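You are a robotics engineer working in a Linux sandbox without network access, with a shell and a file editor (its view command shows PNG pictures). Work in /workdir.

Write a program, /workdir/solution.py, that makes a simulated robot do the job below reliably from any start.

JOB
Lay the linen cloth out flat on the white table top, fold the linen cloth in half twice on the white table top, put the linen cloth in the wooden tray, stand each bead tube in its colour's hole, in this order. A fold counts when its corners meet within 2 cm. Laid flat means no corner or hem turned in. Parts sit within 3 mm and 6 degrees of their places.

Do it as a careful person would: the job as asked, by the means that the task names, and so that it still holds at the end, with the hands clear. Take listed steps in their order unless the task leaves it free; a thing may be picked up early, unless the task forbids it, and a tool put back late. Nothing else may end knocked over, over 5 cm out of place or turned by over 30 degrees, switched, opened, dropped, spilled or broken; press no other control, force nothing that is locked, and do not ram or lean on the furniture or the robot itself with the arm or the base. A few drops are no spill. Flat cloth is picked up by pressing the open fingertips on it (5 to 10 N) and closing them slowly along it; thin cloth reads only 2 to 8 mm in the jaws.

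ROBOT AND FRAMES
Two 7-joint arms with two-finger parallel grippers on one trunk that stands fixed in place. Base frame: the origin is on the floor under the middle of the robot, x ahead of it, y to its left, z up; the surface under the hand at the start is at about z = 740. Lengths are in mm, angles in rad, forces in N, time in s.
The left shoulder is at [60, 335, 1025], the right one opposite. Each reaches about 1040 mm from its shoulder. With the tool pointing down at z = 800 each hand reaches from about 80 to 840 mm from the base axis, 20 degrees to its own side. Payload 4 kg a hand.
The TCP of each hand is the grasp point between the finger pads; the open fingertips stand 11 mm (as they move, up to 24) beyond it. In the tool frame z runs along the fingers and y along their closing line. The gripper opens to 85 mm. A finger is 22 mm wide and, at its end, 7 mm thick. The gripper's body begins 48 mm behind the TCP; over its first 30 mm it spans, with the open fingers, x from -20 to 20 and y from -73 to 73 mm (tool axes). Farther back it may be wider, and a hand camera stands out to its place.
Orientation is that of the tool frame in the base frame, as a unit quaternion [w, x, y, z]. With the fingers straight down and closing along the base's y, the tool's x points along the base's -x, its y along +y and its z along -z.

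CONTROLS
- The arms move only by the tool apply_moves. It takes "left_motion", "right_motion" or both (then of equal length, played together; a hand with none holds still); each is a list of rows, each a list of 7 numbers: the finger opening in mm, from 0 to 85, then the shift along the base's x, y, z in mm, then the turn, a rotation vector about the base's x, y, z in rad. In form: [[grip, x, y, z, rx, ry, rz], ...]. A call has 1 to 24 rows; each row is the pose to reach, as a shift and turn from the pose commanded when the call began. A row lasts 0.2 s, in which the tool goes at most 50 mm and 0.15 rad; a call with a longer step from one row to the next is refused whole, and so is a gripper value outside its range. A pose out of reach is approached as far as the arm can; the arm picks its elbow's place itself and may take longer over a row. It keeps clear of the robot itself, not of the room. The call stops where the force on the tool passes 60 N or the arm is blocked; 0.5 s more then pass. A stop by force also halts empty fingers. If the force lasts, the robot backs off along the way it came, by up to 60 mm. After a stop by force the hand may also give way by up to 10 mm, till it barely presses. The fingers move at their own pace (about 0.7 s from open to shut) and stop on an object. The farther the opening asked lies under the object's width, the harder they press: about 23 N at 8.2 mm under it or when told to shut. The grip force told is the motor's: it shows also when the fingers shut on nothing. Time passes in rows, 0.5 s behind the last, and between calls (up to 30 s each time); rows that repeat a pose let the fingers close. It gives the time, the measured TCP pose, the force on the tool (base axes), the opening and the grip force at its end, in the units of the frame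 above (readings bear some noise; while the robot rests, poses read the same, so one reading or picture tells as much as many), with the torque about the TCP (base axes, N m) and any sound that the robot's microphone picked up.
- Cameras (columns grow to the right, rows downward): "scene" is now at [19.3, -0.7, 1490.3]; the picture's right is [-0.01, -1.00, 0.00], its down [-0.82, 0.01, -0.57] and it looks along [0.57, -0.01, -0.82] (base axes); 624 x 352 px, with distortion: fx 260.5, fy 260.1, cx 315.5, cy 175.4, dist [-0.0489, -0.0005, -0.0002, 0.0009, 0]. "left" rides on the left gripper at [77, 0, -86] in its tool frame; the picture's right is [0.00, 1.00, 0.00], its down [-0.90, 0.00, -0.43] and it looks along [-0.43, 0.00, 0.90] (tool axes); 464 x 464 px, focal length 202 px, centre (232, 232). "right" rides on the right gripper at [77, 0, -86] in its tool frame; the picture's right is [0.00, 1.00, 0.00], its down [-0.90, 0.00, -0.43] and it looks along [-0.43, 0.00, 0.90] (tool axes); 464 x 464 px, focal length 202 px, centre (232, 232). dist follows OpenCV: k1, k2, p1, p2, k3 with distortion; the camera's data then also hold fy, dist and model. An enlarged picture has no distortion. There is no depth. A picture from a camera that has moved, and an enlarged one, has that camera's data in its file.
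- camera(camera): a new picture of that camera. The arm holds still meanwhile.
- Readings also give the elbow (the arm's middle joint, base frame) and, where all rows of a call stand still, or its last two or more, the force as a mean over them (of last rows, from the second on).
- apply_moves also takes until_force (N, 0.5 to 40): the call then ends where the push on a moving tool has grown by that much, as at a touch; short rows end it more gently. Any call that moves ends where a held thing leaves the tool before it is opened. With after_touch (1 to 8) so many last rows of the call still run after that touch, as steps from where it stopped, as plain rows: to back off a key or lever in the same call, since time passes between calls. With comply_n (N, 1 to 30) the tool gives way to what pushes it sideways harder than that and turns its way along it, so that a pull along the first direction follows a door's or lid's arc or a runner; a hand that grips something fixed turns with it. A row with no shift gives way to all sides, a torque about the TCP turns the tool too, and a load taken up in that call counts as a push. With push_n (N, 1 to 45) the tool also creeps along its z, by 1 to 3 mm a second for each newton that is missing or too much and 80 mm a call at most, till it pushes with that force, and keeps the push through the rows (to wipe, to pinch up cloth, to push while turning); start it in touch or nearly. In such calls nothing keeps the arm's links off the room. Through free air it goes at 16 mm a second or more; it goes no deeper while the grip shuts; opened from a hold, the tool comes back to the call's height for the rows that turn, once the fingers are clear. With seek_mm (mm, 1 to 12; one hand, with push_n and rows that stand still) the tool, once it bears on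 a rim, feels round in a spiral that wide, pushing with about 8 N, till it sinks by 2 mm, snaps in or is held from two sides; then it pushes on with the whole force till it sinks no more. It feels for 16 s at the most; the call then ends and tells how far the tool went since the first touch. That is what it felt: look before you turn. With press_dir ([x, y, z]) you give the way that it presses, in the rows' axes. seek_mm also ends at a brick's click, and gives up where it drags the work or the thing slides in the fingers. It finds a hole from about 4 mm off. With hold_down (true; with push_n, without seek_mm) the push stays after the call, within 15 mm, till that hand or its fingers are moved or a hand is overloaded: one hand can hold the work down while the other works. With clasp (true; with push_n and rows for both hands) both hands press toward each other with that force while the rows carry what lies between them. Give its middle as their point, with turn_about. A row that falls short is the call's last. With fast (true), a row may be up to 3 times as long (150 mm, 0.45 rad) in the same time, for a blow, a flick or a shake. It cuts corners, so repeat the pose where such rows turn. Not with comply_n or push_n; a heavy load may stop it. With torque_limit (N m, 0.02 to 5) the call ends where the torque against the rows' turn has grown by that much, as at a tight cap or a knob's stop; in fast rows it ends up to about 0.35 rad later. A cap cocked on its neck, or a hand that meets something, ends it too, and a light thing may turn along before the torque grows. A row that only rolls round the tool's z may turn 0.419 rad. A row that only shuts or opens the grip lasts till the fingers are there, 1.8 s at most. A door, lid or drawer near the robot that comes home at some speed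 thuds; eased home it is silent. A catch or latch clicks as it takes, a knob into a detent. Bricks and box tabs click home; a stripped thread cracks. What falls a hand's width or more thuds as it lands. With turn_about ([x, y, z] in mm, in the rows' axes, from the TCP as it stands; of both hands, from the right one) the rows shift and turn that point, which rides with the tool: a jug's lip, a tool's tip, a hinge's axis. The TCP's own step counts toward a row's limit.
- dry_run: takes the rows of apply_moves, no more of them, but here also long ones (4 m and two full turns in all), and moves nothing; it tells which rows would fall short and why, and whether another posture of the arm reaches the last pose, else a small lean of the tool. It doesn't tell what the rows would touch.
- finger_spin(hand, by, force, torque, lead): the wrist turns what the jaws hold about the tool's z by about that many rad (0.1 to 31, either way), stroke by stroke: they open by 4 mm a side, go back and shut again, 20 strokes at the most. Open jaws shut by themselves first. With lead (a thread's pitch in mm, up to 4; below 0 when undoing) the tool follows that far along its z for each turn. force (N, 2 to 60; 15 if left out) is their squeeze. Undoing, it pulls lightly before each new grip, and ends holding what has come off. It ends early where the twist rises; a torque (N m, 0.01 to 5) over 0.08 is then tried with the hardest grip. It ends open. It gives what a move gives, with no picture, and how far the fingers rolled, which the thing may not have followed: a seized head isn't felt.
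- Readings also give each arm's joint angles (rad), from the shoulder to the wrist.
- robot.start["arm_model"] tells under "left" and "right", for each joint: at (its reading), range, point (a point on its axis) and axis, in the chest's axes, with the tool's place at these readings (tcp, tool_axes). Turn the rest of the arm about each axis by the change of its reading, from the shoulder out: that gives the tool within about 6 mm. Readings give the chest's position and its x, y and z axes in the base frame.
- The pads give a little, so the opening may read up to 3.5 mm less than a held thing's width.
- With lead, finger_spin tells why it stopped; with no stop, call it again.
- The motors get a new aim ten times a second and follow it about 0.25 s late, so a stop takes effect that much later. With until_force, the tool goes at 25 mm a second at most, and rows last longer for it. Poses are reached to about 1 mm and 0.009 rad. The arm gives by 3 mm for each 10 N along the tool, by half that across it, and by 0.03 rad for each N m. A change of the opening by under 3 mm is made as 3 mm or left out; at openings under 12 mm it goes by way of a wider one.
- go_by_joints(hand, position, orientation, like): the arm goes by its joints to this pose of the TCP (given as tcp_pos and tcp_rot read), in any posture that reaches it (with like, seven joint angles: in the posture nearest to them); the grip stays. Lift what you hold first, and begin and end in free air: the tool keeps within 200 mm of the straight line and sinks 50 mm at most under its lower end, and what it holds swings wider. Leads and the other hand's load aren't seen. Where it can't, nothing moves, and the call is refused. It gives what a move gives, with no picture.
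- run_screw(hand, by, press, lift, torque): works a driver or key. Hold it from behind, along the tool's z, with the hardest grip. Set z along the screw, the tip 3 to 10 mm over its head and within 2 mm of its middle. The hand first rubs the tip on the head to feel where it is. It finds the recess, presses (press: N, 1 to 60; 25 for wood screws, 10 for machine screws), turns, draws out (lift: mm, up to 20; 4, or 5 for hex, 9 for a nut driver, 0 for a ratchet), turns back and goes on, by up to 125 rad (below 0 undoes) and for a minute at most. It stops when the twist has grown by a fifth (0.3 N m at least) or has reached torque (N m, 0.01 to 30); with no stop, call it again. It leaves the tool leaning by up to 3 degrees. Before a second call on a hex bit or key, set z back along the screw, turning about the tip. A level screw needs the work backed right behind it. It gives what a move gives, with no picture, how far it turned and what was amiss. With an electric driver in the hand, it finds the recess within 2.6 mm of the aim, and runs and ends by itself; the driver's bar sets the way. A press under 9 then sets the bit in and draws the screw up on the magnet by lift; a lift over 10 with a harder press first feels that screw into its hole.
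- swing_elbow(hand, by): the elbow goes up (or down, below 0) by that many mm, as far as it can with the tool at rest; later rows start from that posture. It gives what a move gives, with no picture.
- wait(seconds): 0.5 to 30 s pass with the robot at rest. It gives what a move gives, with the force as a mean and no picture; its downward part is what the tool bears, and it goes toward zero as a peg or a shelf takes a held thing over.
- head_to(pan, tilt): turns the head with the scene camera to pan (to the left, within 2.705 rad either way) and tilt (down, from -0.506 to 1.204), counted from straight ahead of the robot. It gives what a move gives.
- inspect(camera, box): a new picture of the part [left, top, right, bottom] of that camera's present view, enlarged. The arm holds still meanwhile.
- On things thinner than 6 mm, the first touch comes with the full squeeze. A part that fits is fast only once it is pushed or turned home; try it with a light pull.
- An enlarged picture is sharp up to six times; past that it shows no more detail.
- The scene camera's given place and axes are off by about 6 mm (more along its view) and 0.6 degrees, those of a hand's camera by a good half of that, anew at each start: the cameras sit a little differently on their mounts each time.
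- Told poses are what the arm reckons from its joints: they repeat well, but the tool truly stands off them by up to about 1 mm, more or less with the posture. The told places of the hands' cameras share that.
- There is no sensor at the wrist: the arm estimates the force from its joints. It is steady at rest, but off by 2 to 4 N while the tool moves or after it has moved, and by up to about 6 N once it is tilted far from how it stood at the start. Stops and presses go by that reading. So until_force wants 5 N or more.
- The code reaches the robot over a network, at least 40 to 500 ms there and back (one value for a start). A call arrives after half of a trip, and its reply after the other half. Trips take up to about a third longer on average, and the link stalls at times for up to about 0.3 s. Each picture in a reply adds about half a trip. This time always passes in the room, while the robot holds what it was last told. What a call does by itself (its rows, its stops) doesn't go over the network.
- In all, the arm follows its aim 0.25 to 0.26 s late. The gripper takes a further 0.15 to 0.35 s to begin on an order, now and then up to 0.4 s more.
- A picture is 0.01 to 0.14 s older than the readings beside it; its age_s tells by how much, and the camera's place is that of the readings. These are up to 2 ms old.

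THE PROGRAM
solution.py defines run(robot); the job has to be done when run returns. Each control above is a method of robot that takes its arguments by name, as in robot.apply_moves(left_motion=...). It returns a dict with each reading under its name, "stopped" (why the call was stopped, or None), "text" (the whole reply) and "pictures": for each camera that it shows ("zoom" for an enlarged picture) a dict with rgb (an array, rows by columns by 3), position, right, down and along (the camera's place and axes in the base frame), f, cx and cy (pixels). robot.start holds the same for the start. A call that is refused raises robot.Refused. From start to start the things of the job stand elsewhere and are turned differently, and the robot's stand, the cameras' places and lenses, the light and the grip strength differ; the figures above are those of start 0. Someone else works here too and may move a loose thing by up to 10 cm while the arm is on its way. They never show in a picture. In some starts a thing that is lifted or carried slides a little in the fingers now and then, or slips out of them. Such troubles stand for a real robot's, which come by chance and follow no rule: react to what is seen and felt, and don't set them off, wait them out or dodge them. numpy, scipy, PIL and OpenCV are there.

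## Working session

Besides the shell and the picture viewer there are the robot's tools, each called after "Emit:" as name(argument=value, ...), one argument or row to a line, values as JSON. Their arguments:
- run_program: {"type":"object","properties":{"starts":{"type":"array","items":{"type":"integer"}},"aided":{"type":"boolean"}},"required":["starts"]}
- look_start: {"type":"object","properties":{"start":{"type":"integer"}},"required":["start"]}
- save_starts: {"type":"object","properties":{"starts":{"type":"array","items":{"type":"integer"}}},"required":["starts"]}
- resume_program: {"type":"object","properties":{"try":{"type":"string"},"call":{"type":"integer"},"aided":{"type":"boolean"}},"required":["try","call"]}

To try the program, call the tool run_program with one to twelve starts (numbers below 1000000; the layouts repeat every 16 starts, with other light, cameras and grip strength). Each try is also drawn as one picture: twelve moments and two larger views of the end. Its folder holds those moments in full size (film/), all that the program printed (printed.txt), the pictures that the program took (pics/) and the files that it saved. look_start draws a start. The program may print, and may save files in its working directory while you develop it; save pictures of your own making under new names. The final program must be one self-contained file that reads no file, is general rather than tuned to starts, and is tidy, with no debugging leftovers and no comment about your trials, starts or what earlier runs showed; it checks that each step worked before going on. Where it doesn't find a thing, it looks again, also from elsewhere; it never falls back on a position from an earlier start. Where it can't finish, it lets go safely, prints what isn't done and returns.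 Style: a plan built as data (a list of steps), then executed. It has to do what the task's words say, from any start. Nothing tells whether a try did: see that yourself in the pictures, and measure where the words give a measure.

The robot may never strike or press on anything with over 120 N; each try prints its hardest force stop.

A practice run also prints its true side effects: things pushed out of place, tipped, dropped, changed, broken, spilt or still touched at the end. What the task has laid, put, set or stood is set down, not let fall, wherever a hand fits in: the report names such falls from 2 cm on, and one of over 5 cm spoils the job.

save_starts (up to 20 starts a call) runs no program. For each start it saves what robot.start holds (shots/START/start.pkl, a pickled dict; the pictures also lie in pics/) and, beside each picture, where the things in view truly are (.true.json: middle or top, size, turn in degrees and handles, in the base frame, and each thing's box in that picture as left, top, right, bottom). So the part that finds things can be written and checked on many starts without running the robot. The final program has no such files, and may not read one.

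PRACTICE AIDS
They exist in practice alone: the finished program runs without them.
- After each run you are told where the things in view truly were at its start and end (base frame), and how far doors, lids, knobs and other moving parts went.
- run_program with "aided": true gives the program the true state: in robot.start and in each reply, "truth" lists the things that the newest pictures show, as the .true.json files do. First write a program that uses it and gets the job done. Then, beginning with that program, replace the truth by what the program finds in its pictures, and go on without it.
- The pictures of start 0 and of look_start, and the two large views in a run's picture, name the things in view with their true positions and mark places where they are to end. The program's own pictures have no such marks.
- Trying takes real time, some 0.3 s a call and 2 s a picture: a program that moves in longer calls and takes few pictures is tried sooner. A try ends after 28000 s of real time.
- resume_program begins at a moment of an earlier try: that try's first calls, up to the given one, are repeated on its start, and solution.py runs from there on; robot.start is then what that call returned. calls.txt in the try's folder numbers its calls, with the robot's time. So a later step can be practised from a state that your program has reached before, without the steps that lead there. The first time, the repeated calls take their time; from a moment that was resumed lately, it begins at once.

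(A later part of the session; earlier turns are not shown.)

Emit:
run_program(
  starts=[7,23,39,55,71,87,103,119],
  aided=true,
)

```text
start 7: the program ran to its end; ended at 207 s after 81 calls; force stops 0; side effects: none; picture: runs/007_start7/film.png
truly, at the start (base frame, mm): linen cloth middle [562.0, 198.0, 757.0], its own corners [[555.0, 320.0, 741.0], [534.0, 204.0, 743.0], [505.0, 167.0, 741.0], [665.0, 238.0, 741.0]], 31% lying open; white table top top [672.0, 23.0, 740.0], turned -90.0 degrees; wooden tray top [522.0, -59.0, 745.0], turned -122.0 degrees; wooden tray middle [543.0, -72.0, 754.0], turned -122.0 degrees; bead tube middle [769.0, -193.0, 768.0], turned 133.0 degrees; bead tube middle [413.0, -243.0, 768.0], turned -49.0 degrees; bead tube middle [583.0, -264.0, 768.0], turned 102.0 degrees; bead tube middle [692.0, -252.0, 768.0], turned 149.0 degrees; cone holder middle [513.0, 468.0, 774.0], turned -90.0 degrees; tension disc middle [577.0, 468.0, 762.0], turned -90.0 degrees; violet cord cone middle [693.0, 468.0, 813.0], turned -90.0 degrees; tension weight middle [629.0, 468.0, 759.0], turned -90.0 degrees
truly, at the end (base frame, mm): linen cloth middle [576.0, 218.0, 751.0], its own corners [[527.0, 340.0, 759.0], [534.0, 209.0, 741.0], [508.0, 172.0, 741.0], [733.0, 239.0, 741.0]], 40% lying open; white table top top [672.0, 23.0, 740.0], turned -90.0 degrees; wooden tray top [522.0, -59.0, 745.0], turned -122.0 degrees; wooden tray middle [543.0, -72.0, 754.0], turned -122.0 degrees; bead tube middle [769.0, -193.0, 768.0], turned 133.0 degrees; bead tube middle [413.0, -243.0, 768.0], turned -49.0 degrees; bead tube middle [583.0, -264.0, 768.0], turned 102.0 degrees; bead tube middle [692.0,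 -252.0, 768.0], turned 149.0 degrees; violet cord cone middle [693.0, 468.0, 813.0], turned -90.0 degrees; tension weight middle [629.0, 468.0, 759.0], turned -90.0 degrees; tension disc middle [577.0, 468.0, 762.0], turned -90.0 degrees; spooler parts board middle [605.0, 508.0, 757.0], turned -90.0 degrees; cone holder middle [513.0, 468.0, 774.0], turned -90.0 degrees; guide mast middle [695.0, 548.0, 835.0], turned -90.0 degrees; guide arm middle [604.0, 548.0, 765.0], turned -90.0 degrees; tension disc middle [511.0, 548.0, 762.0], turned -90.0 degrees

start 23: the program ran to its end; ended at 220 s after 81 calls; force stops 0; side effects: none; picture: runs/007_start23/film.png
truly, at the start (base frame, mm): linen cloth middle [562.0, 198.0, 757.0], its own corners [[555.0, 320.0, 741.0], [534.0, 204.0, 743.0], [505.0, 167.0, 741.0], [665.0, 238.0, 741.0]], 31% lying open; white table top top [672.0, 23.0, 740.0], turned -90.0 degrees; wooden tray top [522.0, -59.0, 745.0], turned -122.0 degrees; wooden tray middle [543.0, -72.0, 754.0], turned -122.0 degrees; bead tube middle [769.0, -193.0, 768.0], turned 133.0 degrees; bead tube middle [413.0, -243.0, 768.0], turned -49.0 degrees; bead tube middle [583.0, -264.0, 768.0], turned 102.0 degrees; bead tube middle [692.0, -252.0, 768.0], turned 149.0 degrees
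truly, at the end (base frame, mm): linen cloth middle [571.0, 213.0, 752.0], its own corners [[505.0, 348.0, 741.0], [534.0, 206.0, 741.0], [503.0, 168.0, 741.0], [732.0, 220.0, 741.0]], 43% lying open; white table top top [672.0, 23.0, 740.0], turned -90.0 degrees; wooden tray top [522.0, -59.0, 745.0], turned -122.0 degrees; wooden tray middle [543.0, -72.0, 754.0], turned -122.0 degrees; bead tube middle [769.0, -193.0, 768.0], turned 133.0 degrees; bead tube middle [413.0, -243.0, 768.0], turned -49.0 degrees; bead tube middle [583.0, -264.0, 768.0], turned 102.0 degrees; bead tube middle [692.0, -252.0, 768.0], turned 149.0 degrees; violet cord cone middle [693.0, 468.0, 813.0], turned -90.0 degrees; tension weight middle [629.0, 468.0, 759.0], turned -90.0 degrees; tension disc middle [577.0, 468.0, 762.0], turned -90.0 degrees; spooler parts board middle [605.0, 508.0, 757.0], turned -90.0 degrees; guide mast middle [695.0, 548.0, 835.0], turned -90.0 degrees; cone holder middle [513.0, 468.0, 774.0], turned -90.0 degrees; guide arm middle [604.0, 548.0, 765.0], turned -90.0 degrees; tension disc middle [511.0, 548.0, 762.0], turned -90.0 degrees

start 39: the program ran to its end; ended at 193 s after 81 calls; force stops 0; side effects: none; picture: runs/007_start39/film.png
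truly, at the start (base frame, mm): linen cloth middle [562.0, 198.0, 757.0], its own corners [[555.0, 320.0, 741.0], [534.0, 204.0, 743.0], [505.0, 167.0, 741.0], [665.0, 238.0, 741.0]], 31% lying open; white table top top [672.0, 23.0, 740.0], turned -90.0 degrees; wooden tray top [522.0, -59.0, 745.0], turned -122.0 degrees; wooden tray middle [543.0, -72.0, 754.0], turned -122.0 degrees; bead tube middle [769.0, -193.0, 768.0], turned 133.0 degrees; bead tube middle [413.0, -243.0, 768.0], turned -49.0 degrees; bead tube middle [583.0, -264.0, 768.0], turned 102.0 degrees; bead tube middle [692.0, -252.0, 768.0], turned 149.0 degrees; cone holder middle [513.0, 468.0, 774.0], turned -90.0 degrees; tension disc middle [577.0, 468.0, 762.0], turned -90.0 degrees; violet cord cone middle [693.0, 468.0, 813.0], turned -90.0 degrees; tension weight middle [629.0, 468.0, 759.0], turned -90.0 degrees
truly, at the end (base frame, mm): linen cloth middle [572.0, 230.0, 751.0], its own corners [[505.0, 349.0, 764.0], [528.0, 213.0, 741.0], [507.0, 175.0, 741.0], [730.0, 249.0, 746.0]], 43% lying open; white table top top [672.0, 23.0, 740.0], turned -90.0 degrees; wooden tray top [522.0, -59.0, 745.0], turned -122.0 degrees; wooden tray middle [543.0, -72.0, 754.0], turned -122.0 degrees; bead tube middle [769.0, -193.0, 768.0], turned 133.0 degrees; bead tube middle [413.0, -243.0, 768.0], turned -49.0 degrees; bead tube middle [583.0, -264.0, 768.0], turned 102.0 degrees; bead tube middle [692.0, -252.0, 768.0], turned 149.0 degrees; violet cord cone middle [693.0, 468.0, 813.0], turned -90.0 degrees; tension weight middle [629.0, 468.0, 759.0], turned -90.0 degrees; tension disc middle [577.0, 468.0, 762.0], turned -90.0 degrees; spooler parts board middle [605.0, 508.0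, 757.0], turned -90.0 degrees; cone holder middle [513.0, 468.0, 774.0], turned -90.0 degrees; guide mast middle [695.0, 548.0, 835.0], turned -90.0 degrees; guide arm middle [604.0, 548.0, 765.0], turned -90.0 degrees; tension disc middle [511.0, 548.0, 762.0], turned -90.0 degrees

start 55: the program ran to its end; ended at 186 s after 81 calls; force stops 0; side effects: none; picture: runs/007_start55/film.png
truly, at the start (base frame, mm): linen cloth middle [562.0, 198.0, 757.0], its own corners [[555.0, 320.0, 741.0], [534.0, 204.0, 743.0], [505.0, 167.0, 741.0], [665.0, 238.0, 741.0]], 31% lying open; white table top top [672.0, 23.0, 740.0], turned -90.0 degrees; wooden tray top [522.0, -59.0, 745.0], turned -122.0 degrees; wooden tray middle [543.0, -72.0, 754.0], turned -122.0 degrees; bead tube middle [769.0, -193.0, 768.0], turned 133.0 degrees; bead tube middle [413.0, -243.0, 768.0], turned -49.0 degrees; bead tube middle [583.0, -264.0, 768.0], turned 102.0 degrees; bead tube middle [692.0, -252.0, 768.0], turned 149.0 degrees; cone holder middle [513.0, 468.0, 774.0], turned -90.0 degrees; tension disc middle [577.0, 468.0, 762.0], turned -90.0 degrees; violet cord cone middle [693.0, 468.0, 813.0], turned -90.0 degrees; tension weight middle [629.0, 468.0, 759.0], turned -90.0 degrees; spooler parts board middle [605.0, 508.0, 757.0], turned -90.0 degrees
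truly, at the end (base frame, mm): linen cloth middle [583.0, 226.0, 751.0], its own corners [[542.0, 367.0, 748.0], [537.0, 219.0, 741.0], [507.0, 189.0, 741.0], [741.0, 210.0, 744.0]], 42% lying open; white table top top [672.0, 23.0, 740.0], turned -90.0 degrees; wooden tray top [522.0, -59.0, 745.0], turned -122.0 degrees; wooden tray middle [543.0, -72.0, 754.0], turned -122.0 degrees; bead tube middle [769.0, -193.0, 768.0], turned 133.0 degrees; bead tube middle [413.0, -243.0, 768.0], turned -49.0 degrees; bead tube middle [583.0, -264.0, 768.0], turned 102.0 degrees; bead tube middle [692.0, -252.0, 768.0], turned 149.0 degrees; violet cord cone middle [693.0, 468.0, 813.0], turned -90.0 degrees; tension weight middle [629.0, 468.0, 759.0], turned -90.0 degrees; tension disc middle [577.0, 468.0, 762.0], turned -90.0 degrees; spooler parts board middle [605.0, 508.0, 757.0], turned -90.0 degrees; cone holder middle [513.0, 468.0, 774.0], turned -90.0 degrees; guide mast middle [695.0, 548.0, 835.0], turned -90.0 degrees; guide arm middle [604.0, 548.0, 765.0], turned -90.0 degrees; tension disc middle [511.0, 548.0, 762.0], turned -90.0 degrees

start 71: the program ran to its end; ended at 198 s after 81 calls; force stops 0; side effects: none; picture: runs/007_start71/film.png
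truly, at the start (base frame, mm): linen cloth middle [562.0, 198.0, 757.0], its own corners [[555.0, 320.0, 741.0], [534.0, 204.0, 743.0], [505.0, 167.0, 741.0], [665.0, 238.0, 741.0]], 31% lying open; white table top top [672.0, 23.0, 740.0], turned -90.0 degrees; wooden tray top [522.0, -59.0, 745.0], turned -122.0 degrees; wooden tray middle [543.0, -72.0, 754.0], turned -122.0 degrees; bead tube middle [769.0, -193.0, 768.0], turned 133.0 degrees; bead tube middle [413.0, -243.0, 768.0], turned -49.0 degrees; bead tube middle [583.0, -264.0, 768.0], turned 102.0 degrees; bead tube middle [692.0, -252.0, 768.0], turned 149.0 degrees
truly, at the end (base frame, mm): linen cloth middle [575.0, 217.0, 753.0], its own corners [[536.0, 350.0, 741.0], [534.0, 208.0, 741.0], [501.0, 175.0, 741.0], [729.0, 231.0, 743.0]], 38% lying open; white table top top [672.0, 23.0, 740.0], turned -90.0 degrees; wooden tray top [522.0, -59.0, 745.0], turned -122.0 degrees; wooden tray middle [543.0, -72.0, 754.0], turned -122.0 degrees; bead tube middle [769.0, -193.0, 768.0], turned 133.0 degrees; bead tube middle [413.0, -243.0, 768.0], turned -49.0 degrees; bead tube middle [583.0, -264.0, 768.0], turned 102.0 degrees; bead tube middle [692.0, -252.0, 768.0], turned 149.0 degrees; violet cord cone middle [693.0, 468.0, 813.0], turned -90.0 degrees; tension weight middle [629.0, 468.0, 759.0], turned -90.0 degrees; tension disc middle [577.0, 468.0, 762.0], turned -90.0 degrees; spooler parts board middle [605.0, 508.0, 757.0], turned -90.0 degrees; cone holder middle [513.0, 468.0, 774.0], turned -90.0 degrees; guide mast middle [695.0, 548.0, 835.0], turned -90.0 degrees; guide arm middle [604.0, 548.0, 765.0], turned -90.0 degrees; tension disc middle [511.0, 548.0, 762.0], turned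 -90.0 degrees

start 87: the program ran to its end; ended at 217 s after 81 calls; force stops 0; side effects: none; picture: runs/007_start87/film.png
truly, at the start (base frame, mm): linen cloth middle [562.0, 198.0, 757.0], its own corners [[555.0, 320.0, 741.0], [534.0, 204.0, 743.0], [505.0, 167.0, 741.0], [665.0, 238.0, 741.0]], 31% lying open; white table top top [672.0, 23.0, 740.0], turned -90.0 degrees; wooden tray top [522.0, -59.0, 745.0], turned -122.0 degrees; wooden tray middle [543.0, -72.0, 754.0], turned -122.0 degrees; bead tube middle [769.0, -193.0, 768.0], turned 133.0 degrees; bead tube middle [413.0, -243.0, 768.0], turned -49.0 degrees; bead tube middle [583.0, -264.0, 768.0], turned 102.0 degrees; bead tube middle [692.0, -252.0, 768.0], turned 149.0 degrees; cone holder middle [513.0, 468.0, 774.0], turned -90.0 degrees; tension disc middle [577.0, 468.0, 762.0], turned -90.0 degrees; violet cord cone middle [693.0, 468.0, 813.0], turned -90.0 degrees; tension weight middle [629.0, 468.0, 759.0], turned -90.0 degrees; spooler parts board middle [605.0, 508.0, 757.0], turned -90.0 degrees; tension disc middle [511.0, 548.0, 762.0], turned -90.0 degrees
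truly, at the end (base frame, mm): linen cloth middle [569.0, 217.0, 753.0], its own corners [[537.0, 346.0, 741.0], [534.0, 207.0, 741.0], [499.0, 172.0, 741.0], [715.0, 255.0, 741.0]], 35% lying open; white table top top [672.0, 23.0, 740.0], turned -90.0 degrees; wooden tray top [522.0, -59.0, 745.0], turned -122.0 degrees; wooden tray middle [543.0, -72.0, 754.0], turned -122.0 degrees; bead tube middle [769.0, -193.0, 768.0], turned 133.0 degrees; bead tube middle [413.0, -243.0, 768.0], turned -49.0 degrees; bead tube middle [583.0, -264.0, 768.0], turned 102.0 degrees; bead tube middle [692.0, -252.0, 768.0], turned 149.0 degrees; violet cord cone middle [693.0, 468.0, 813.0], turned -90.0 degrees; tension weight middle [629.0, 468.0, 759.0], turned -90.0 degrees; tension disc middle [577.0, 468.0, 762.0], turned -90.0 degrees; cone holder middle [513.0, 468.0, 774.0], turned -90.0 degrees; spooler parts board middle [605.0, 508.0, 757.0], turned -90.0 degrees; guide mast middle [695.0, 548.0, 835.0], turned -90.0 degrees; guide arm middle [604.0, 548.0, 765.0], turned -90.0 degrees; tension disc middle [511.0, 548.0, 762.0], turned -90.0 degrees

start 103: the program ran to its end; ended at 169 s after 81 calls; force stops 0; side effects: none; picture: runs/007_start103/film.png
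truly, at the start (base frame, mm): linen cloth middle [562.0, 198.0, 757.0], its own corners [[555.0, 320.0, 741.0], [534.0, 204.0, 743.0], [505.0, 167.0, 741.0], [665.0, 238.0, 741.0]], 31% lying open; white table top top [672.0, 23.0, 740.0], turned -90.0 degrees; wooden tray top [522.0, -59.0, 745.0], turned -122.0 degrees; wooden tray middle [543.0, -72.0, 754.0], turned -122.0 degrees; bead tube middle [769.0, -193.0, 768.0], turned 133.0 degrees; bead tube middle [413.0, -243.0, 768.0], turned -49.0 degrees; bead tube middle [583.0, -264.0, 768.0], turned 102.0 degrees; bead tube middle [692.0, -252.0, 768.0], turned 149.0 degrees; cone holder middle [513.0, 468.0, 774.0], turned -90.0 degrees
truly, at the end (base frame, mm): linen cloth middle [572.0, 209.0, 755.0], its own corners [[544.0, 332.0, 741.0], [533.0, 204.0, 742.0], [509.0, 160.0, 741.0], [692.0, 257.0, 753.0]], 30% lying open; white table top top [672.0, 23.0, 740.0], turned -90.0 degrees; wooden tray top [522.0, -59.0, 745.0], turned -122.0 degrees; wooden tray middle [543.0, -72.0, 754.0], turned -122.0 degrees; bead tube middle [769.0, -193.0, 768.0], turned 133.0 degrees; bead tube middle [413.0, -243.0, 768.0], turned -49.0 degrees; bead tube middle [583.0, -264.0, 768.0], turned 102.0 degrees; bead tube middle [692.0, -252.0, 768.0], turned 149.0 degrees; violet cord cone middle [693.0, 468.0, 813.0], turned -90.0 degrees; tension weight middle [629.0, 468.0, 759.0], turned -90.0 degrees; tension disc middle [577.0, 468.0, 762.0], turned -90.0 degrees; cone holder middle [513.0, 468.0, 774.0], turned -90.0 degrees; spooler parts board middle [605.0, 508.0, 757.0], turned -90.0 degrees; guide mast middle [695.0, 548.0, 835.0], turned -90.0 degrees; guide arm middle [604.0, 548.0, 765.0], turned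 -90.0 degrees; tension disc middle [511.0, 548.0, 762.0], turned -90.0 degrees

start 119: the program ran to its end; ended at 174 s after 81 calls; force stops 0; side effects: none; picture: runs/007_start119/film.png
truly, at the start (base frame, mm): linen cloth middle [562.0, 198.0, 757.0], its own corners [[555.0, 320.0, 741.0], [534.0, 204.0, 743.0], [505.0, 167.0, 741.0], [665.0, 238.0, 741.0]], 31% lying open; white table top top [672.0, 23.0, 740.0], turned -90.0 degrees; wooden tray top [522.0, -59.0, 745.0], turned -122.0 degrees; wooden tray middle [543.0, -72.0, 754.0], turned -122.0 degrees; bead tube middle [769.0, -193.0, 768.0], turned 133.0 degrees; bead tube middle [413.0, -243.0, 768.0], turned -49.0 degrees; bead tube middle [583.0, -264.0, 768.0], turned 102.0 degrees; bead tube middle [692.0, -252.0, 768.0], turned 149.0 degrees
truly, at the end (base frame, mm): linen cloth middle [574.0, 213.0, 752.0], its own corners [[550.0, 346.0, 759.0], [533.0, 206.0, 741.0], [500.0, 172.0, 741.0], [725.0, 230.0, 741.0]], 38% lying open; white table top top [672.0, 23.0, 740.0], turned -90.0 degrees; wooden tray top [522.0, -59.0, 745.0], turned -122.0 degrees; wooden tray middle [543.0, -72.0, 754.0], turned -122.0 degrees; bead tube middle [769.0, -193.0, 768.0], turned 133.0 degrees; bead tube middle [413.0, -243.0, 768.0], turned -49.0 degrees; bead tube middle [583.0, -264.0, 768.0], turned 102.0 degrees; bead tube middle [692.0, -252.0, 768.0], turned 149.0 degrees; violet cord cone middle [693.0, 468.0, 813.0], turned -90.0 degrees; tension weight middle [629.0, 468.0, 759.0], turned -90.0 degrees; tension disc middle [577.0, 468.0, 762.0], turned -90.0 degrees; spooler parts board middle [605.0, 508.0, 757.0], turned -90.0 degrees; guide mast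 middle [695.0, 548.0, 835.0], turned -90.0 degrees; cone holder middle [513.0, 468.0, 774.0], turned -90.0 degrees; guide arm middle [604.0, 548.0, 765.0], turned -90.0 degrees; tension disc middle [511.0, 548.0, 762.0], turned -90.0 degrees
```

```bash
cd /workdir; cat runs/007*/log.txt | grep -c skip; cat runs/007*/log.txt | grep ^T | sed 's/\.\([] ]\)/\1/g; s/  */ /g' | sort -k3,3n -k4,4n -k5,5n
```

```text
0
T 0 16 24.0 4 6.0 0.0 | 86 [-0 1] 741 | 6.6 740.9 5.7 8.5 | 2.1 2.1 [16 -0 -6] [16 -0 -6]
T 3 16 24.0 4 10.0 0.35 | 74 [2 0] 741 | 7.4 743.4 10.0 8.9 | 2.2 2.2 [19 -2 -1] [17 -3 0]
T 3 16 24.0 4 6.0 0.0 | 81 [ 1 -2] 741 | 4.7 741.3 5.2 10.7 | 0.5 0.0 [18 -1 1] [20 5 56]
T 3 16 24.0 4 6.0 0.0 | 93 [-3 5] 741 | 1.7 742.4 6.1 8.7 | 0.5 0.0 [20 1 0] [23 4 57]
T 0 16 24.0 10 10.0 0.0 | 62 [-4 -6] 741 | 10.8 740.3 9.5 3.7 | 2.0 2.0 [15 -0 1] [14 1 0]
T 0 16 24.0 10 10.0 0.0 | 70 [-3 -8] 741 | 5.7 740.7 11.0 3.9 | 2.0 2.0 [16 1 1] [17 0 0]
T 3 16 24.0 10 10.0 0.0 | 76 [1 0] 741 | 4.4 740.7 9.5 4.1 | 0.0 0.0 [19 -0 1] [23 9 53]
T 3 16 24.0 10 10.0 0.0 | 86 [-2 1] 743 | 6.4 741.0 9.8 4.0 | 0.0 0.0 [20 -3 1] [21 6 50]
T 3 16 24.0 10 10.0 0.0 | 93 [-2 3] 741 | 5.5 740.9 10.6 3.6 | 0.0 0.0 [19 1 1] [23 5 54]
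T 3 16 32.0 4 10.0 0.35 | 93 [-4 -4] 743 | 6.2 743.6 10.2 10.1 | 1.7 1.7 [16 -1 -4] [17 -0 -3]
T 3 16 32.0 4 6.0 0.35 | 78 [-1 1] 741 | 3.9 744.0 5.0 9.4 | 2.3 2.3 [16 0 -4] [17 -0 -4]
T 0 16 32.0 10 6.0 0.0 | 58 [-3 -5] 741 | 1.4 742.5 6.9 17.9 | 2.8 2.8 [15 -0 -1] [15 -0 -1]
T 0 16 32.0 10 6.0 0.0 | 63 [-1 -1] 742 | 0.9 740.7 5.8 13.6 | 2.4 2.4 [18 0 1] [17 0 1]
T 0 16 32.0 10 6.0 0.0 | 74 [-4 -8] 741 | 2.6 742.1 6.4 8.9 | 2.0 2.0 [16 0 -0] [16 0 0]
T 0 16 32.0 10 6.0 0.0 | 84 [-1 -3] 744 | 3.1 740.4 5.0 9.0 | 2.3 2.3 [ 16 -0 -12] [ 17 -1 -11]
T 0 16 32.0 10 6.0 0.35 | 53 [-4 -4] 742 | 2.7 747.2 5.9 8.4 | 2.0 2.0 [13 0 10] [13 -0 9]
T 3 16 32.0 10 10.0 0.0 | 83 [-3 3] 741 | 6.4 740.4 10.6 4.5 | 1.7 1.7 [17 -0 -5] [16 0 -6]
T 3 16 32.0 10 10.0 0.0 | 84 [-2 1] 742 | 8.1 740.4 10.4 8.9 | 2.1 2.1 [ 14 -0 -14] [ 14 -0 -14]
T 3 16 32.0 10 6.0 0.35 | 82 [-4 3] 741 | 2.7 743.8 5.7 13.5 | 1.9 1.9 [17 3 3] [17 3 2]
T 0 16 44.0 4 10.0 0.0 | 102 [-1 -4] 758 | 10.5 738.4 9.3 5.3 | 2.2 2.2 [ 20 -0 -21] [ 20 -0 -22]
T 0 16 44.0 4 6.0 0.0 | 51 [ 1 -4] 742 | 1.0 737.8 6.8 11.2 | 2.3 2.3 [15 -0 -3] [15 -1 -3]
T 0 16 44.0 4 6.0 0.0 | 82 [-4 -4] 748 | 0.7 742.1 5.7 5.2 | 2.2 2.2 [ 0 -0 -26] [ -1 -0 -26]
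T 0 16 44.0 4 6.0 0.0 | 86 [-1 0] 741 | 2.2 743.0 6.3 11.0 | 2.0 2.0 [15 0 -2] [15 -0 -2]
T 3 16 44.0 4 10.0 0.35 | 67 [0 2] 746 | 3.4 743.8 9.6 4.9 | 2.0 2.0 [12 -1 -4] [12 -1 -4]
T 3 16 44.0 4 10.0 0.35 | 94 [-5 1] 741 | 6.6 743.2 10.2 10.8 | 1.4 0.0 [14 12 2] [ 5 17 58]
T 0 16 44.0 10 10.0 0.0 | 108 [ 2 -3] 765 | 1.8 739.1 8.7 4.4 | 2.9 2.9 [ 13 -1 -28] [ 13 -1 -27]
T 0 16 44.0 10 10.0 0.35 | 39 [ 1 -2] 741 | 9.3 741.4 10.4 4.8 | 2.1 2.1 [16 -0 9] [16 -1 9]
T 0 16 44.0 10 6.0 0.0 | 64 [-0 -3] 745 | 0.5 739.0 6.0 9.2 | 2.3 2.3 [15 0 -7] [15 -0 -7]
T 3 16 44.0 10 10.0 0.0 | 94 [-3 -0] 741 | 10.0 739.1 11.0 4.7 | 1.7 1.7 [ 12 -1 -16] [ 12 -0 -15]
T 3 16 44.0 10 6.0 0.0 | 71 [1 2] 741 | 3.2 742.6 6.2 8.9 | 1.7 0.0 [18 -0 1] [18 3 56]
T 3 16 44.0 10 6.0 0.35 | 85 [-3 1] 742 | 2.1 745.3 5.8 4.7 | 2.0 2.0 [10 -0 7] [9 0 8]
T 0 22 24.0 4 10.0 0.0 | 86 [-4 -3] 741 | 8.5 741.1 10.2 8.4 | 2.2 2.2 [20 0 -8] [20 -0 -7]
T 0 22 24.0 4 10.0 0.0 | 92 [-2 1] 750 | 6.7 741.1 10.2 9.3 | 2.4 1.9 [24 -5 -9] [20 2 -1]
T 0 22 24.0 4 10.0 0.35 | 81 [-1 -2] 747 | 8.8 744.5 8.8 8.9 | 2.9 2.2 [ 17 1 -13] [ 17 0 -14]
T 0 22 24.0 4 6.0 0.35 | 86 [ 0 -2] 741 | 2.4 745.0 6.2 4.7 | 1.4 1.4 [22 -0 -4] [22 -1 -4]
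T 3 22 24.0 4 10.0 0.0 | 80 [-2 0] 746 | 5.0 741.5 10.0 8.3 | 2.9 1.4 [24 2 0] [11 10 19]
T 3 22 24.0 4 6.0 0.0 | 93 [1 1] 741 | 4.4 741.3 5.9 8.9 | 1.2 0.0 [26 3 0] [28 7 56]
T 3 22 24.0 4 6.0 0.35 | 77 [ 1 -2] 741 | 1.1 745.7 6.1 13.6 | 1.2 0.7 [21 3 11] [ 2 21 60]
T 3 22 24.0 4 6.0 0.35 | 82 [-2 1] 742 | 5.0 744.0 6.1 9.3 | 2.3 2.1 [21 -5 -3] [21 -7 -1]
T 0 22 24.0 10 10.0 0.35 | 40 [-5 -2] 741 | 6.6 744.8 10.0 4.1 | 2.0 2.0 [20 0 5] [21 -0 5]
T 0 22 32.0 4 10.0 0.0 | 73 [ 1 -9] 741 | 10.9 740.6 10.7 14.4 | 2.4 2.4 [24 0 0] [24 -0 0]
T 0 22 32.0 4 10.0 0.0 | 96 [ 0 -4] 757 | 4.1 740.3 9.0 8.7 | 2.5 2.5 [ 19 -0 -23] [ 19 -0 -23]
T 3 22 32.0 4 6.0 0.0 | 77 [-2 0] 741 | 3.8 740.6 5.6 9.6 | 2.5 2.2 [23 1 0] [16 8 11]
T 3 22 32.0 4 6.0 0.35 | 85 [-3 -3] 747 | 1.9 745.6 5.8 6.1 | 1.7 1.7 [25 6 3] [25 6 3]
T 0 22 32.0 10 10.0 0.35 | 82 [-4 -9] 741 | 6.8 743.8 9.9 8.5 | 2.4 2.4 [22 2 3] [22 1 3]
T 0 22 32.0 10 6.0 0.0 | 87 [ 1 -3] 741 | 4.3 740.7 6.4 13.5 | 1.9 1.9 [24 2 0] [21 0 4]
T 0 22 32.0 10 6.0 0.0 | 87 [-2 2] 741 | 1.6 742.5 5.8 9.2 | 1.9 1.9 [20 -0 -9] [19 -0 -9]
T 0 22 32.0 10 6.0 0.0 | 87 [-5 -5] 760 | 2.6 741.1 5.7 9.0 | 3.2 2.9 [ 14 1 -27] [ 16 1 -25]
T 0 22 32.0 10 6.0 0.35 | 63 [4 3] 741 | 1.1 745.0 6.0 8.6 | 2.9 2.9 [19 -0 1] [20 -0 1]
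T 3 22 32.0 10 6.0 0.35 | 84 [-3 1] 741 | 1.5 744.1 6.9 8.5 | 2.0 2.0 [17 15 10] [ 9 6 23]
T 0 22 44.0 4 6.0 0.0 | 132 [ 6 -1] 767 | 4.3 739.1 6.7 10.4 | 7.2 2.5 [ 30 2 -23] [ 20 13 -23]
T 0 22 44.0 4 6.0 0.0 | 70 [-2 1] 758 | 3.3 741.4 6.1 9.5 | 3.6 2.0 [-26 -4 -9] [-26 -2 -9]
T 3 22 44.0 4 6.0 0.35 | 93 [-3 1] 741 | 2.1 745.5 6.9 10.1 | 2.0 2.0 [20 -8 7] [ 8 -1 25]
T 0 22 44.0 10 10.0 0.0 | 57 [ 1 -0] 741 | 2.2 739.2 9.2 5.2 | 1.9 1.9 [ 21 0 -12] [ 21 1 -12]
T 0 22 44.0 10 10.0 0.0 | 87 [-2 -3] 741 | 7.8 738.6 9.3 4.6 | 2.0 2.0 [22 0 -1] [22 1 -0]
T 3 22 44.0 10 6.0 0.0 | 77 [ 3 -0] 741 | 2.0 739.0 6.8 5.0 | 1.9 1.9 [22 -4 -9] [21 -4 -9]
T 0 28 24.0 4 10.0 0.0 | 54 [-0 -2] 744 | 10.1 740.9 9.5 5.3 | 1.7 1.7 [25 -0 -8] [24 0 -7]
T 0 28 24.0 4 10.0 0.0 | 77 [-3 6] 750 | 4.4 741.2 10.4 5.4 | 1.7 1.7 [ 17 6 -14] [ 17 4 -14]
T 3 28 24.0 4 10.0 0.0 | 83 [-1 -0] 743 | 9.8 741.1 10.3 8.7 | 1.2 0.7 [31 -3 0] [35 8 52]
T 3 28 24.0 4 6.0 0.0 | 81 [-0 -2] 741 | 4.9 740.9 5.5 9.0 | 1.4 1.4 [29 -0 0] [24 0 6]
T 0 28 24.0 10 10.0 0.35 | 79 [-0 -3] 749 | 11.7 744.3 9.6 3.7 | 2.2 2.2 [ 26 1 -12] [ 26 1 -12]
T 3 28 24.0 10 10.0 0.0 | 81 [-0 -1] 741 | 6.4 740.9 10.4 4.1 | 0.0 0.0 [31 -0 -0] [31 8 53]
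T 0 28 32.0 4 6.0 0.0 | 43 [0 2] 748 | 1.4 742.2 4.9 13.7 | 3.2 3.2 [ 19 -1 -25] [ 19 -1 -24]
T 3 28 32.0 4 10.0 0.0 | 81 [ 2 -1] 741 | 7.1 740.6 9.7 9.9 | 1.7 1.7 [30 -0 0] [25 4 1]
T 3 28 32.0 4 6.0 0.35 | 88 [-2 -1] 741 | 4.7 744.4 6.7 18.8 | 0.3 0.3 [26 -6 14] [11 3 64]
T 0 28 32.0 10 10.0 0.35 | 113 [-0 4] 757 | 4.4 744.2 9.7 5.0 | 1.9 1.9 [28 -0 -2] [27 -1 -3]
T 3 28 32.0 10 10.0 0.0 | 71 [2 2] 741 | 6.8 740.4 10.2 4.0 | 2.0 2.0 [28 -6 -7] [28 -6 -7]
T 3 28 32.0 10 10.0 0.35 | 88 [-2 -4] 742 | 4.2 744.4 9.7 13.4 | 1.1 0.8 [26 -4 14] [ 16 -13 26]
T 3 28 32.0 10 6.0 0.0 | 87 [-2 1] 741 | 1.1 740.8 6.7 8.4 | 2.0 2.0 [ 27 -6 -10] [ 25 -7 -11]
T 3 28 44.0 4 10.0 0.0 | 49 [ 2 -0] 741 | 2.9 738.8 9.9 9.3 | 3.7 3.1 [ 15 0 -20] [ 16 1 -19]
T 3 28 44.0 4 6.0 0.0 | 80 [-3 -0] 746 | 1.2 739.6 5.6 10.6 | 2.5 2.5 [ 20 0 -14] [ 19 0 -13]
T 3 28 44.0 4 6.0 0.0 | 92 [-1 1] 741 | 0.6 742.1 5.8 5.3 | 2.2 1.4 [ 26 -5 -15] [ 26 -5 -14]
T 0 28 44.0 10 10.0 0.0 | 62 [-4 -7] 741 | 6.7 739.5 8.5 4.9 | 2.0 2.0 [ 29 2 -12] [ 30 2 -12]
T 0 28 44.0 10 10.0 0.35 | 57 [-0 -2] 743 | 6.8 742.7 10.9 8.8 | 3.2 2.0 [33 5 3] [31 3 4]
T 0 28 44.0 10 6.0 0.0 | 84 [-5 5] 756 | 3.1 742.3 6.4 9.5 | 2.4 2.4 [ 21 -1 -21] [ 20 -1 -22]
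T 0 28 44.0 10 6.0 0.35 | 86 [-1 -3] 741 | 1.7 745.7 6.4 9.7 | 2.0 2.0 [25 10 7] [25 10 6]
T 3 28 44.0 10 10.0 0.0 | 94 [-2 4] 741 | 7.1 738.9 9.4 8.9 | 4.4 2.1 [ 24 1 -17] [ 25 -9 -11]
T 3 28 44.0 10 6.0 0.0 | 72 [ 0 -0] 741 | 0.9 740.8 6.4 4.9 | 6.5 2.2 [ 16 -2 -18] [ 21 -0 -15]
T 3 28 44.0 10 6.0 0.0 | 73 [-2 -1] 741 | 1.7 740.0 5.6 5.4 | 2.0 2.0 [ 15 -1 -20] [ 15 -0 -20]
T 3 28 44.0 10 6.0 0.0 | 83 [-4 2] 741 | 2.8 739.7 5.8 4.8 | 2.4 1.9 [ 23 0 -20] [ 23 -0 -19]
```

```bash
cd /workdir && ls dev runs && cat dev/base.py dev/kin.py
```

```text
dev:
base.py
kin.py
mont.py
mot.py
view.py
vis.py

runs:
002_start4
003_start4
004_start0
004_start1
004_start3
004_start6
004_start7
004_start8
005_start3
005_start4
005_start7
006_start3
006_start4
006_start7
007_start103
007_start119
007_start23
007_start39
007_start55
007_start7
007_start71
007_start87
import numpy as np, cv2, time, pickle
from scipy.spatial.transform import Rotation as Rot
UP=np.array([0,0,1.])
SH={'left':np.array([60,335,1025.]),'right':np.array([60,-335,1025.])}
def quat_R(q): return Rot.from_quat([q[1],q[2],q[3],q[0]]).as_matrix()
def R_quat(R):
    q=Rot.from_matrix(R).as_quat(); return [float(q[3]),float(q[0]),float(q[1]),float(q[2])]
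def rv(v): return Rot.from_rotvec(v).as_matrix()
def unit(v): return np.asarray(v,float)/np.linalg.norm(v)
def dirv(a): return np.array([np.cos(a),np.sin(a),0])
def az(v): return np.arctan2(v[1],v[0])
def wrap(a): return (a+np.pi)%(2*np.pi)-np.pi
def ori(head,lean=0,roll=0):
    return rv([0,0,head])@rv([0,-lean,0])@np.diag([1.,-1,-1])@rv([0,0,roll])
def need_lean(h,p,head,lo=0,lim=715):
    for a in np.arange(lo,1.5,0.03):
        if np.linalg.norm(p-309.5*ori(head,a)[:,2]-SH[h])<lim: return a
    return None
class Bot:
    def __init__(s,robot):
        s.r=robot; s.last=robot.start; s.grip={h:(85. if robot.start[h+'_finger_gap']>80 else (0. if robot.start[h+'_finger_gap']<10 else robot.start[h+'_finger_gap'])) for h in('left','right')}
        s.n=0; s.T0=time.time()
    def call(s,name,**kw):
        o=getattr(s.r,name)(**kw)
        if 'left_tcp_pos' in o: s.last=o
        if 'truth' in o: s.truth=o['truth']
        return o
    def cloth(s):
        c=[t for t in getattr(s,'truth',s.last.get('truth',[])) if t['name']=='linen cloth']
        return c[0] if c else None
    def corners(s): return np.array(s.cloth()['own_corners'])
    def pos(s,h): return np.array(s.last[h+'_tcp_pos'],float)
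    def R(s,h): return quat_R(s.last[h+'_tcp_rot'])
    def tip(s,h): return s.pos(h)+24*s.R(h)[:,2]
    def gap(s,h): return s.last[h+'_finger_gap']
    def force(s,h): return np.array(s.last[h+'_ft_force'])
    def st(s,tag):
        o=s.last;c=s.cloth(); I=lambda v:np.round(v).astype(int).tolist()
        print(tag,'t%.0f/%.0f'%(o['clock'],time.time()-s.T0),*[f"{h[0].upper()}{I(s.tip(h))} f{I(o[h+'_ft_force'])} g{o[h+'_finger_gap']}" for h in('left','right')],*([I(c['own_corners']),c['lies_open']] if c else []))
    def path(s,paths,step=45,rstep=0.14,**kw):
        hs=list(paths); cur={h:(s.pos(h),s.R(h)) for h in hs}; base=dict(cur)
        seq={h:[] for h in hs}
        for i in range(len(paths[hs[0]])):
            n=1;tg={}
            for h in hs:
                p,R,g=paths[h][i]
                p=cur[h][0] if p is None else np.array(p,float); R=cur[h][1] if R is None else R
                if g is not None: s.grip[h]=float(g)
                w=Rot.from_matrix(R@cur[h][1].T).as_rotvec(); tg[h]=(p,R,w)
                n=max(n,int(np.ceil(np.linalg.norm(p-cur[h][0])/step)),int(np.ceil(np.linalg.norm(w)/rstep)))
            for h in hs:
                p,R,w=tg[h]
                for k in range(1,n+1):
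                    seq[h].append((cur[h][0]+(p-cur[h][0])*k/n,rv(w*k/n)@cur[h][1],s.grip[h]))
                cur[h]=(p,R)
        N=len(seq[hs[0]])
        for a in range(0,N,24):
            m={}
            for h in hs:
                m[h+'_motion']=[[g]+[float(x) for x in p-base[h][0]]+[float(x) for x in Rot.from_matrix(R@base[h][1].T).as_rotvec()] for p,R,g in seq[h][a:a+24]]
                base[h]=seq[h][a:a+24][-1][:2]
            o=s.call('apply_moves',**m,**kw)
            if o['stopped']:
                if 'until_force' not in kw: print('stopped',o['stopped'])
                return o
        for h in hs:
            e=np.linalg.norm(s.pos(h)-cur[h][0]); er=np.linalg.norm(Rot.from_matrix(s.R(h)@cur[h][1].T).as_rotvec())
            if (e>6 or er>.05) and 'push_n' not in kw: print('  SHORT',h,round(e),round(er,2),[l for l in o['text'].split('\n') if 'short' in l or 'joint angles' in l and h in l])
        return o
    def move(s,h,p=None,R=None,g=None,**kw): return s.path({h:[(p,R,g)]},**kw)
    def face_out(s):
        P={}
        for h,sg in(('left',1),('right',-1)):
            R=s.R(h); P[h]=[(None,rv([0,0,sg*0.4*k])@R,None) for k in range(1,8)]
        s.path(P,rstep=.41)
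    def save(s,tag,p):
        s.n+=1; q=dict(p); q['rgb']=cv2.imencode('.png',p['rgb'][...,::-1])[1]
        q['truth']=getattr(s,'truth',None); q['read']={k:v for k,v in s.last.items() if k not in('pictures','truth','text','arm_model')}
        pickle.dump(q,open(f'd{s.n:03d}_{tag}.pkl','wb')); return p
    def cam(s,c,tag='p'): return s.save(tag,s.call('camera',camera=c)['pictures'][c])
    def zoom(s,c,box,tag='z'): return s.save(tag,s.call('inspect',camera=c,box=[int(x) for x in box])['pictures']['zoom'])
    def hand_pic(s,h):
        R=s.R(h); return dict(position=s.pos(h)+R@[77,0,-86],right=R[:,1],down=R@[-.9027,0,-.4302],along=R@[-.4302,0,.9027],f=202.4,cx=232,cy=232)
    def zoom_at(s,c,P,r,tag='z'):
        pic=s.r.start['pictures']['scene'] if c=='scene' and 'scene' in s.r.start['pictures'] else (s.hand_pic(c) if c!='scene' else None)
        if pic is None:
            if not hasattr(s,'sc'): s.sc=s.cam('scene')
            pic=s.sc
        u=project(pic,P); k=r*pic['f']/((np.array(P)-pic['position'])@pic['along'])
        W,H=(624,352) if c=='scene' else (464,464)
        return s.zoom(c,[max(0,u[0]-k),max(0,u[1]-k),min(W,u[0]+k),min(H,u[1]+k)],tag)
    def pinch(s,pts,Rs,g=30,f=7):
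        s.path({h:[(np.array([*pts[h][:2],800])-24*Rs[h][:,2]+[0,0,30],Rs[h],g),(np.array([*pts[h][:2],748])-24*Rs[h][:,2],None,None)] for h in pts})
        for h in pts:
            p=s.pos(h); s.move(h,p-[0,0,15],step=5,until_force=5)
            s.call('apply_moves',**{h+'_motion':[[x,0,0,0,0,0,0] for x in [g,g]+list(np.linspace(g,0,7)[1:])+[0]]},push_n=f,press_dir=[0,0,-1]); s.grip[h]=0
def thing(o,name): return [t for t in o['truth'] if t['name']==name]
def project(pic,P):
    d=np.asarray(P,float)-pic['position']; z=d@pic['along']; x=d@pic['right']/z; y=d@pic['down']/z
    if pic.get('dist') is not None:
        k1,k2,p1,p2,k3=pic['dist']; r=x*x+y*y; k=1+k1*r+k2*r*r+k3*r**3
        x,y=x*k+2*p1*x*y+p2*(r+2*x*x),y*k+p1*(r+2*y*y)+2*p2*x*y
    return np.stack([pic['cx']+pic['f']*x,pic['cy']+pic.get('fy',pic['f'])*y],-1)
def rodr(a,t):
    K=np.array([[0,-a[2],a[1]],[a[2],0,-a[0]],[-a[1],a[0],0]])
    return np.eye(3)+np.sin(t)*K+(1-np.cos(t))*K@K
class Kin:
    def __init__(s,start,h):
        m=start['arm_model'][h]; s.at=np.array(m['at']); s.P=np.array(m['point']); s.A=np.array([unit(a) for a in m['axis']])
        s.tcp=np.array(m['tcp']); s.R=np.array(m['tool_axes']).T; s.rng=np.array(m['range']); s.o=np.array(start['chest position'])
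    def fk(s,q):
        R=np.eye(3);t=s.o.copy();P=[];A=[]
        for i in range(7):
            P.append(R@s.P[i]+t);A.append(R@s.A[i])
            Ri=rodr(s.A[i],q[i]-s.at[i]); t=t+R@(s.P[i]-Ri@s.P[i]); R=R@Ri
        return R@s.tcp+t,R@s.R,np.array(P),np.array(A)
    def ik(s,p,R,q0,it=60):
        q=np.array(q0,float)
        for _ in range(it):
            x,Rx,P,A=s.fk(q); e=np.r_[(p-x)/300,Rot.from_matrix(R@Rx.T).as_rotvec()]
            if np.linalg.norm(e)<1e-3: break
            J=np.vstack([np.cross(A,x-P).T/300,A.T])
            d=J.T@np.linalg.solve(J@J.T+1e-3*np.eye(6),e); d*=min(1,.4/np.abs(d).max())
            q=np.clip(q+d,s.rng[:,0],s.rng[:,1])
        return q,np.linalg.norm(e)
```

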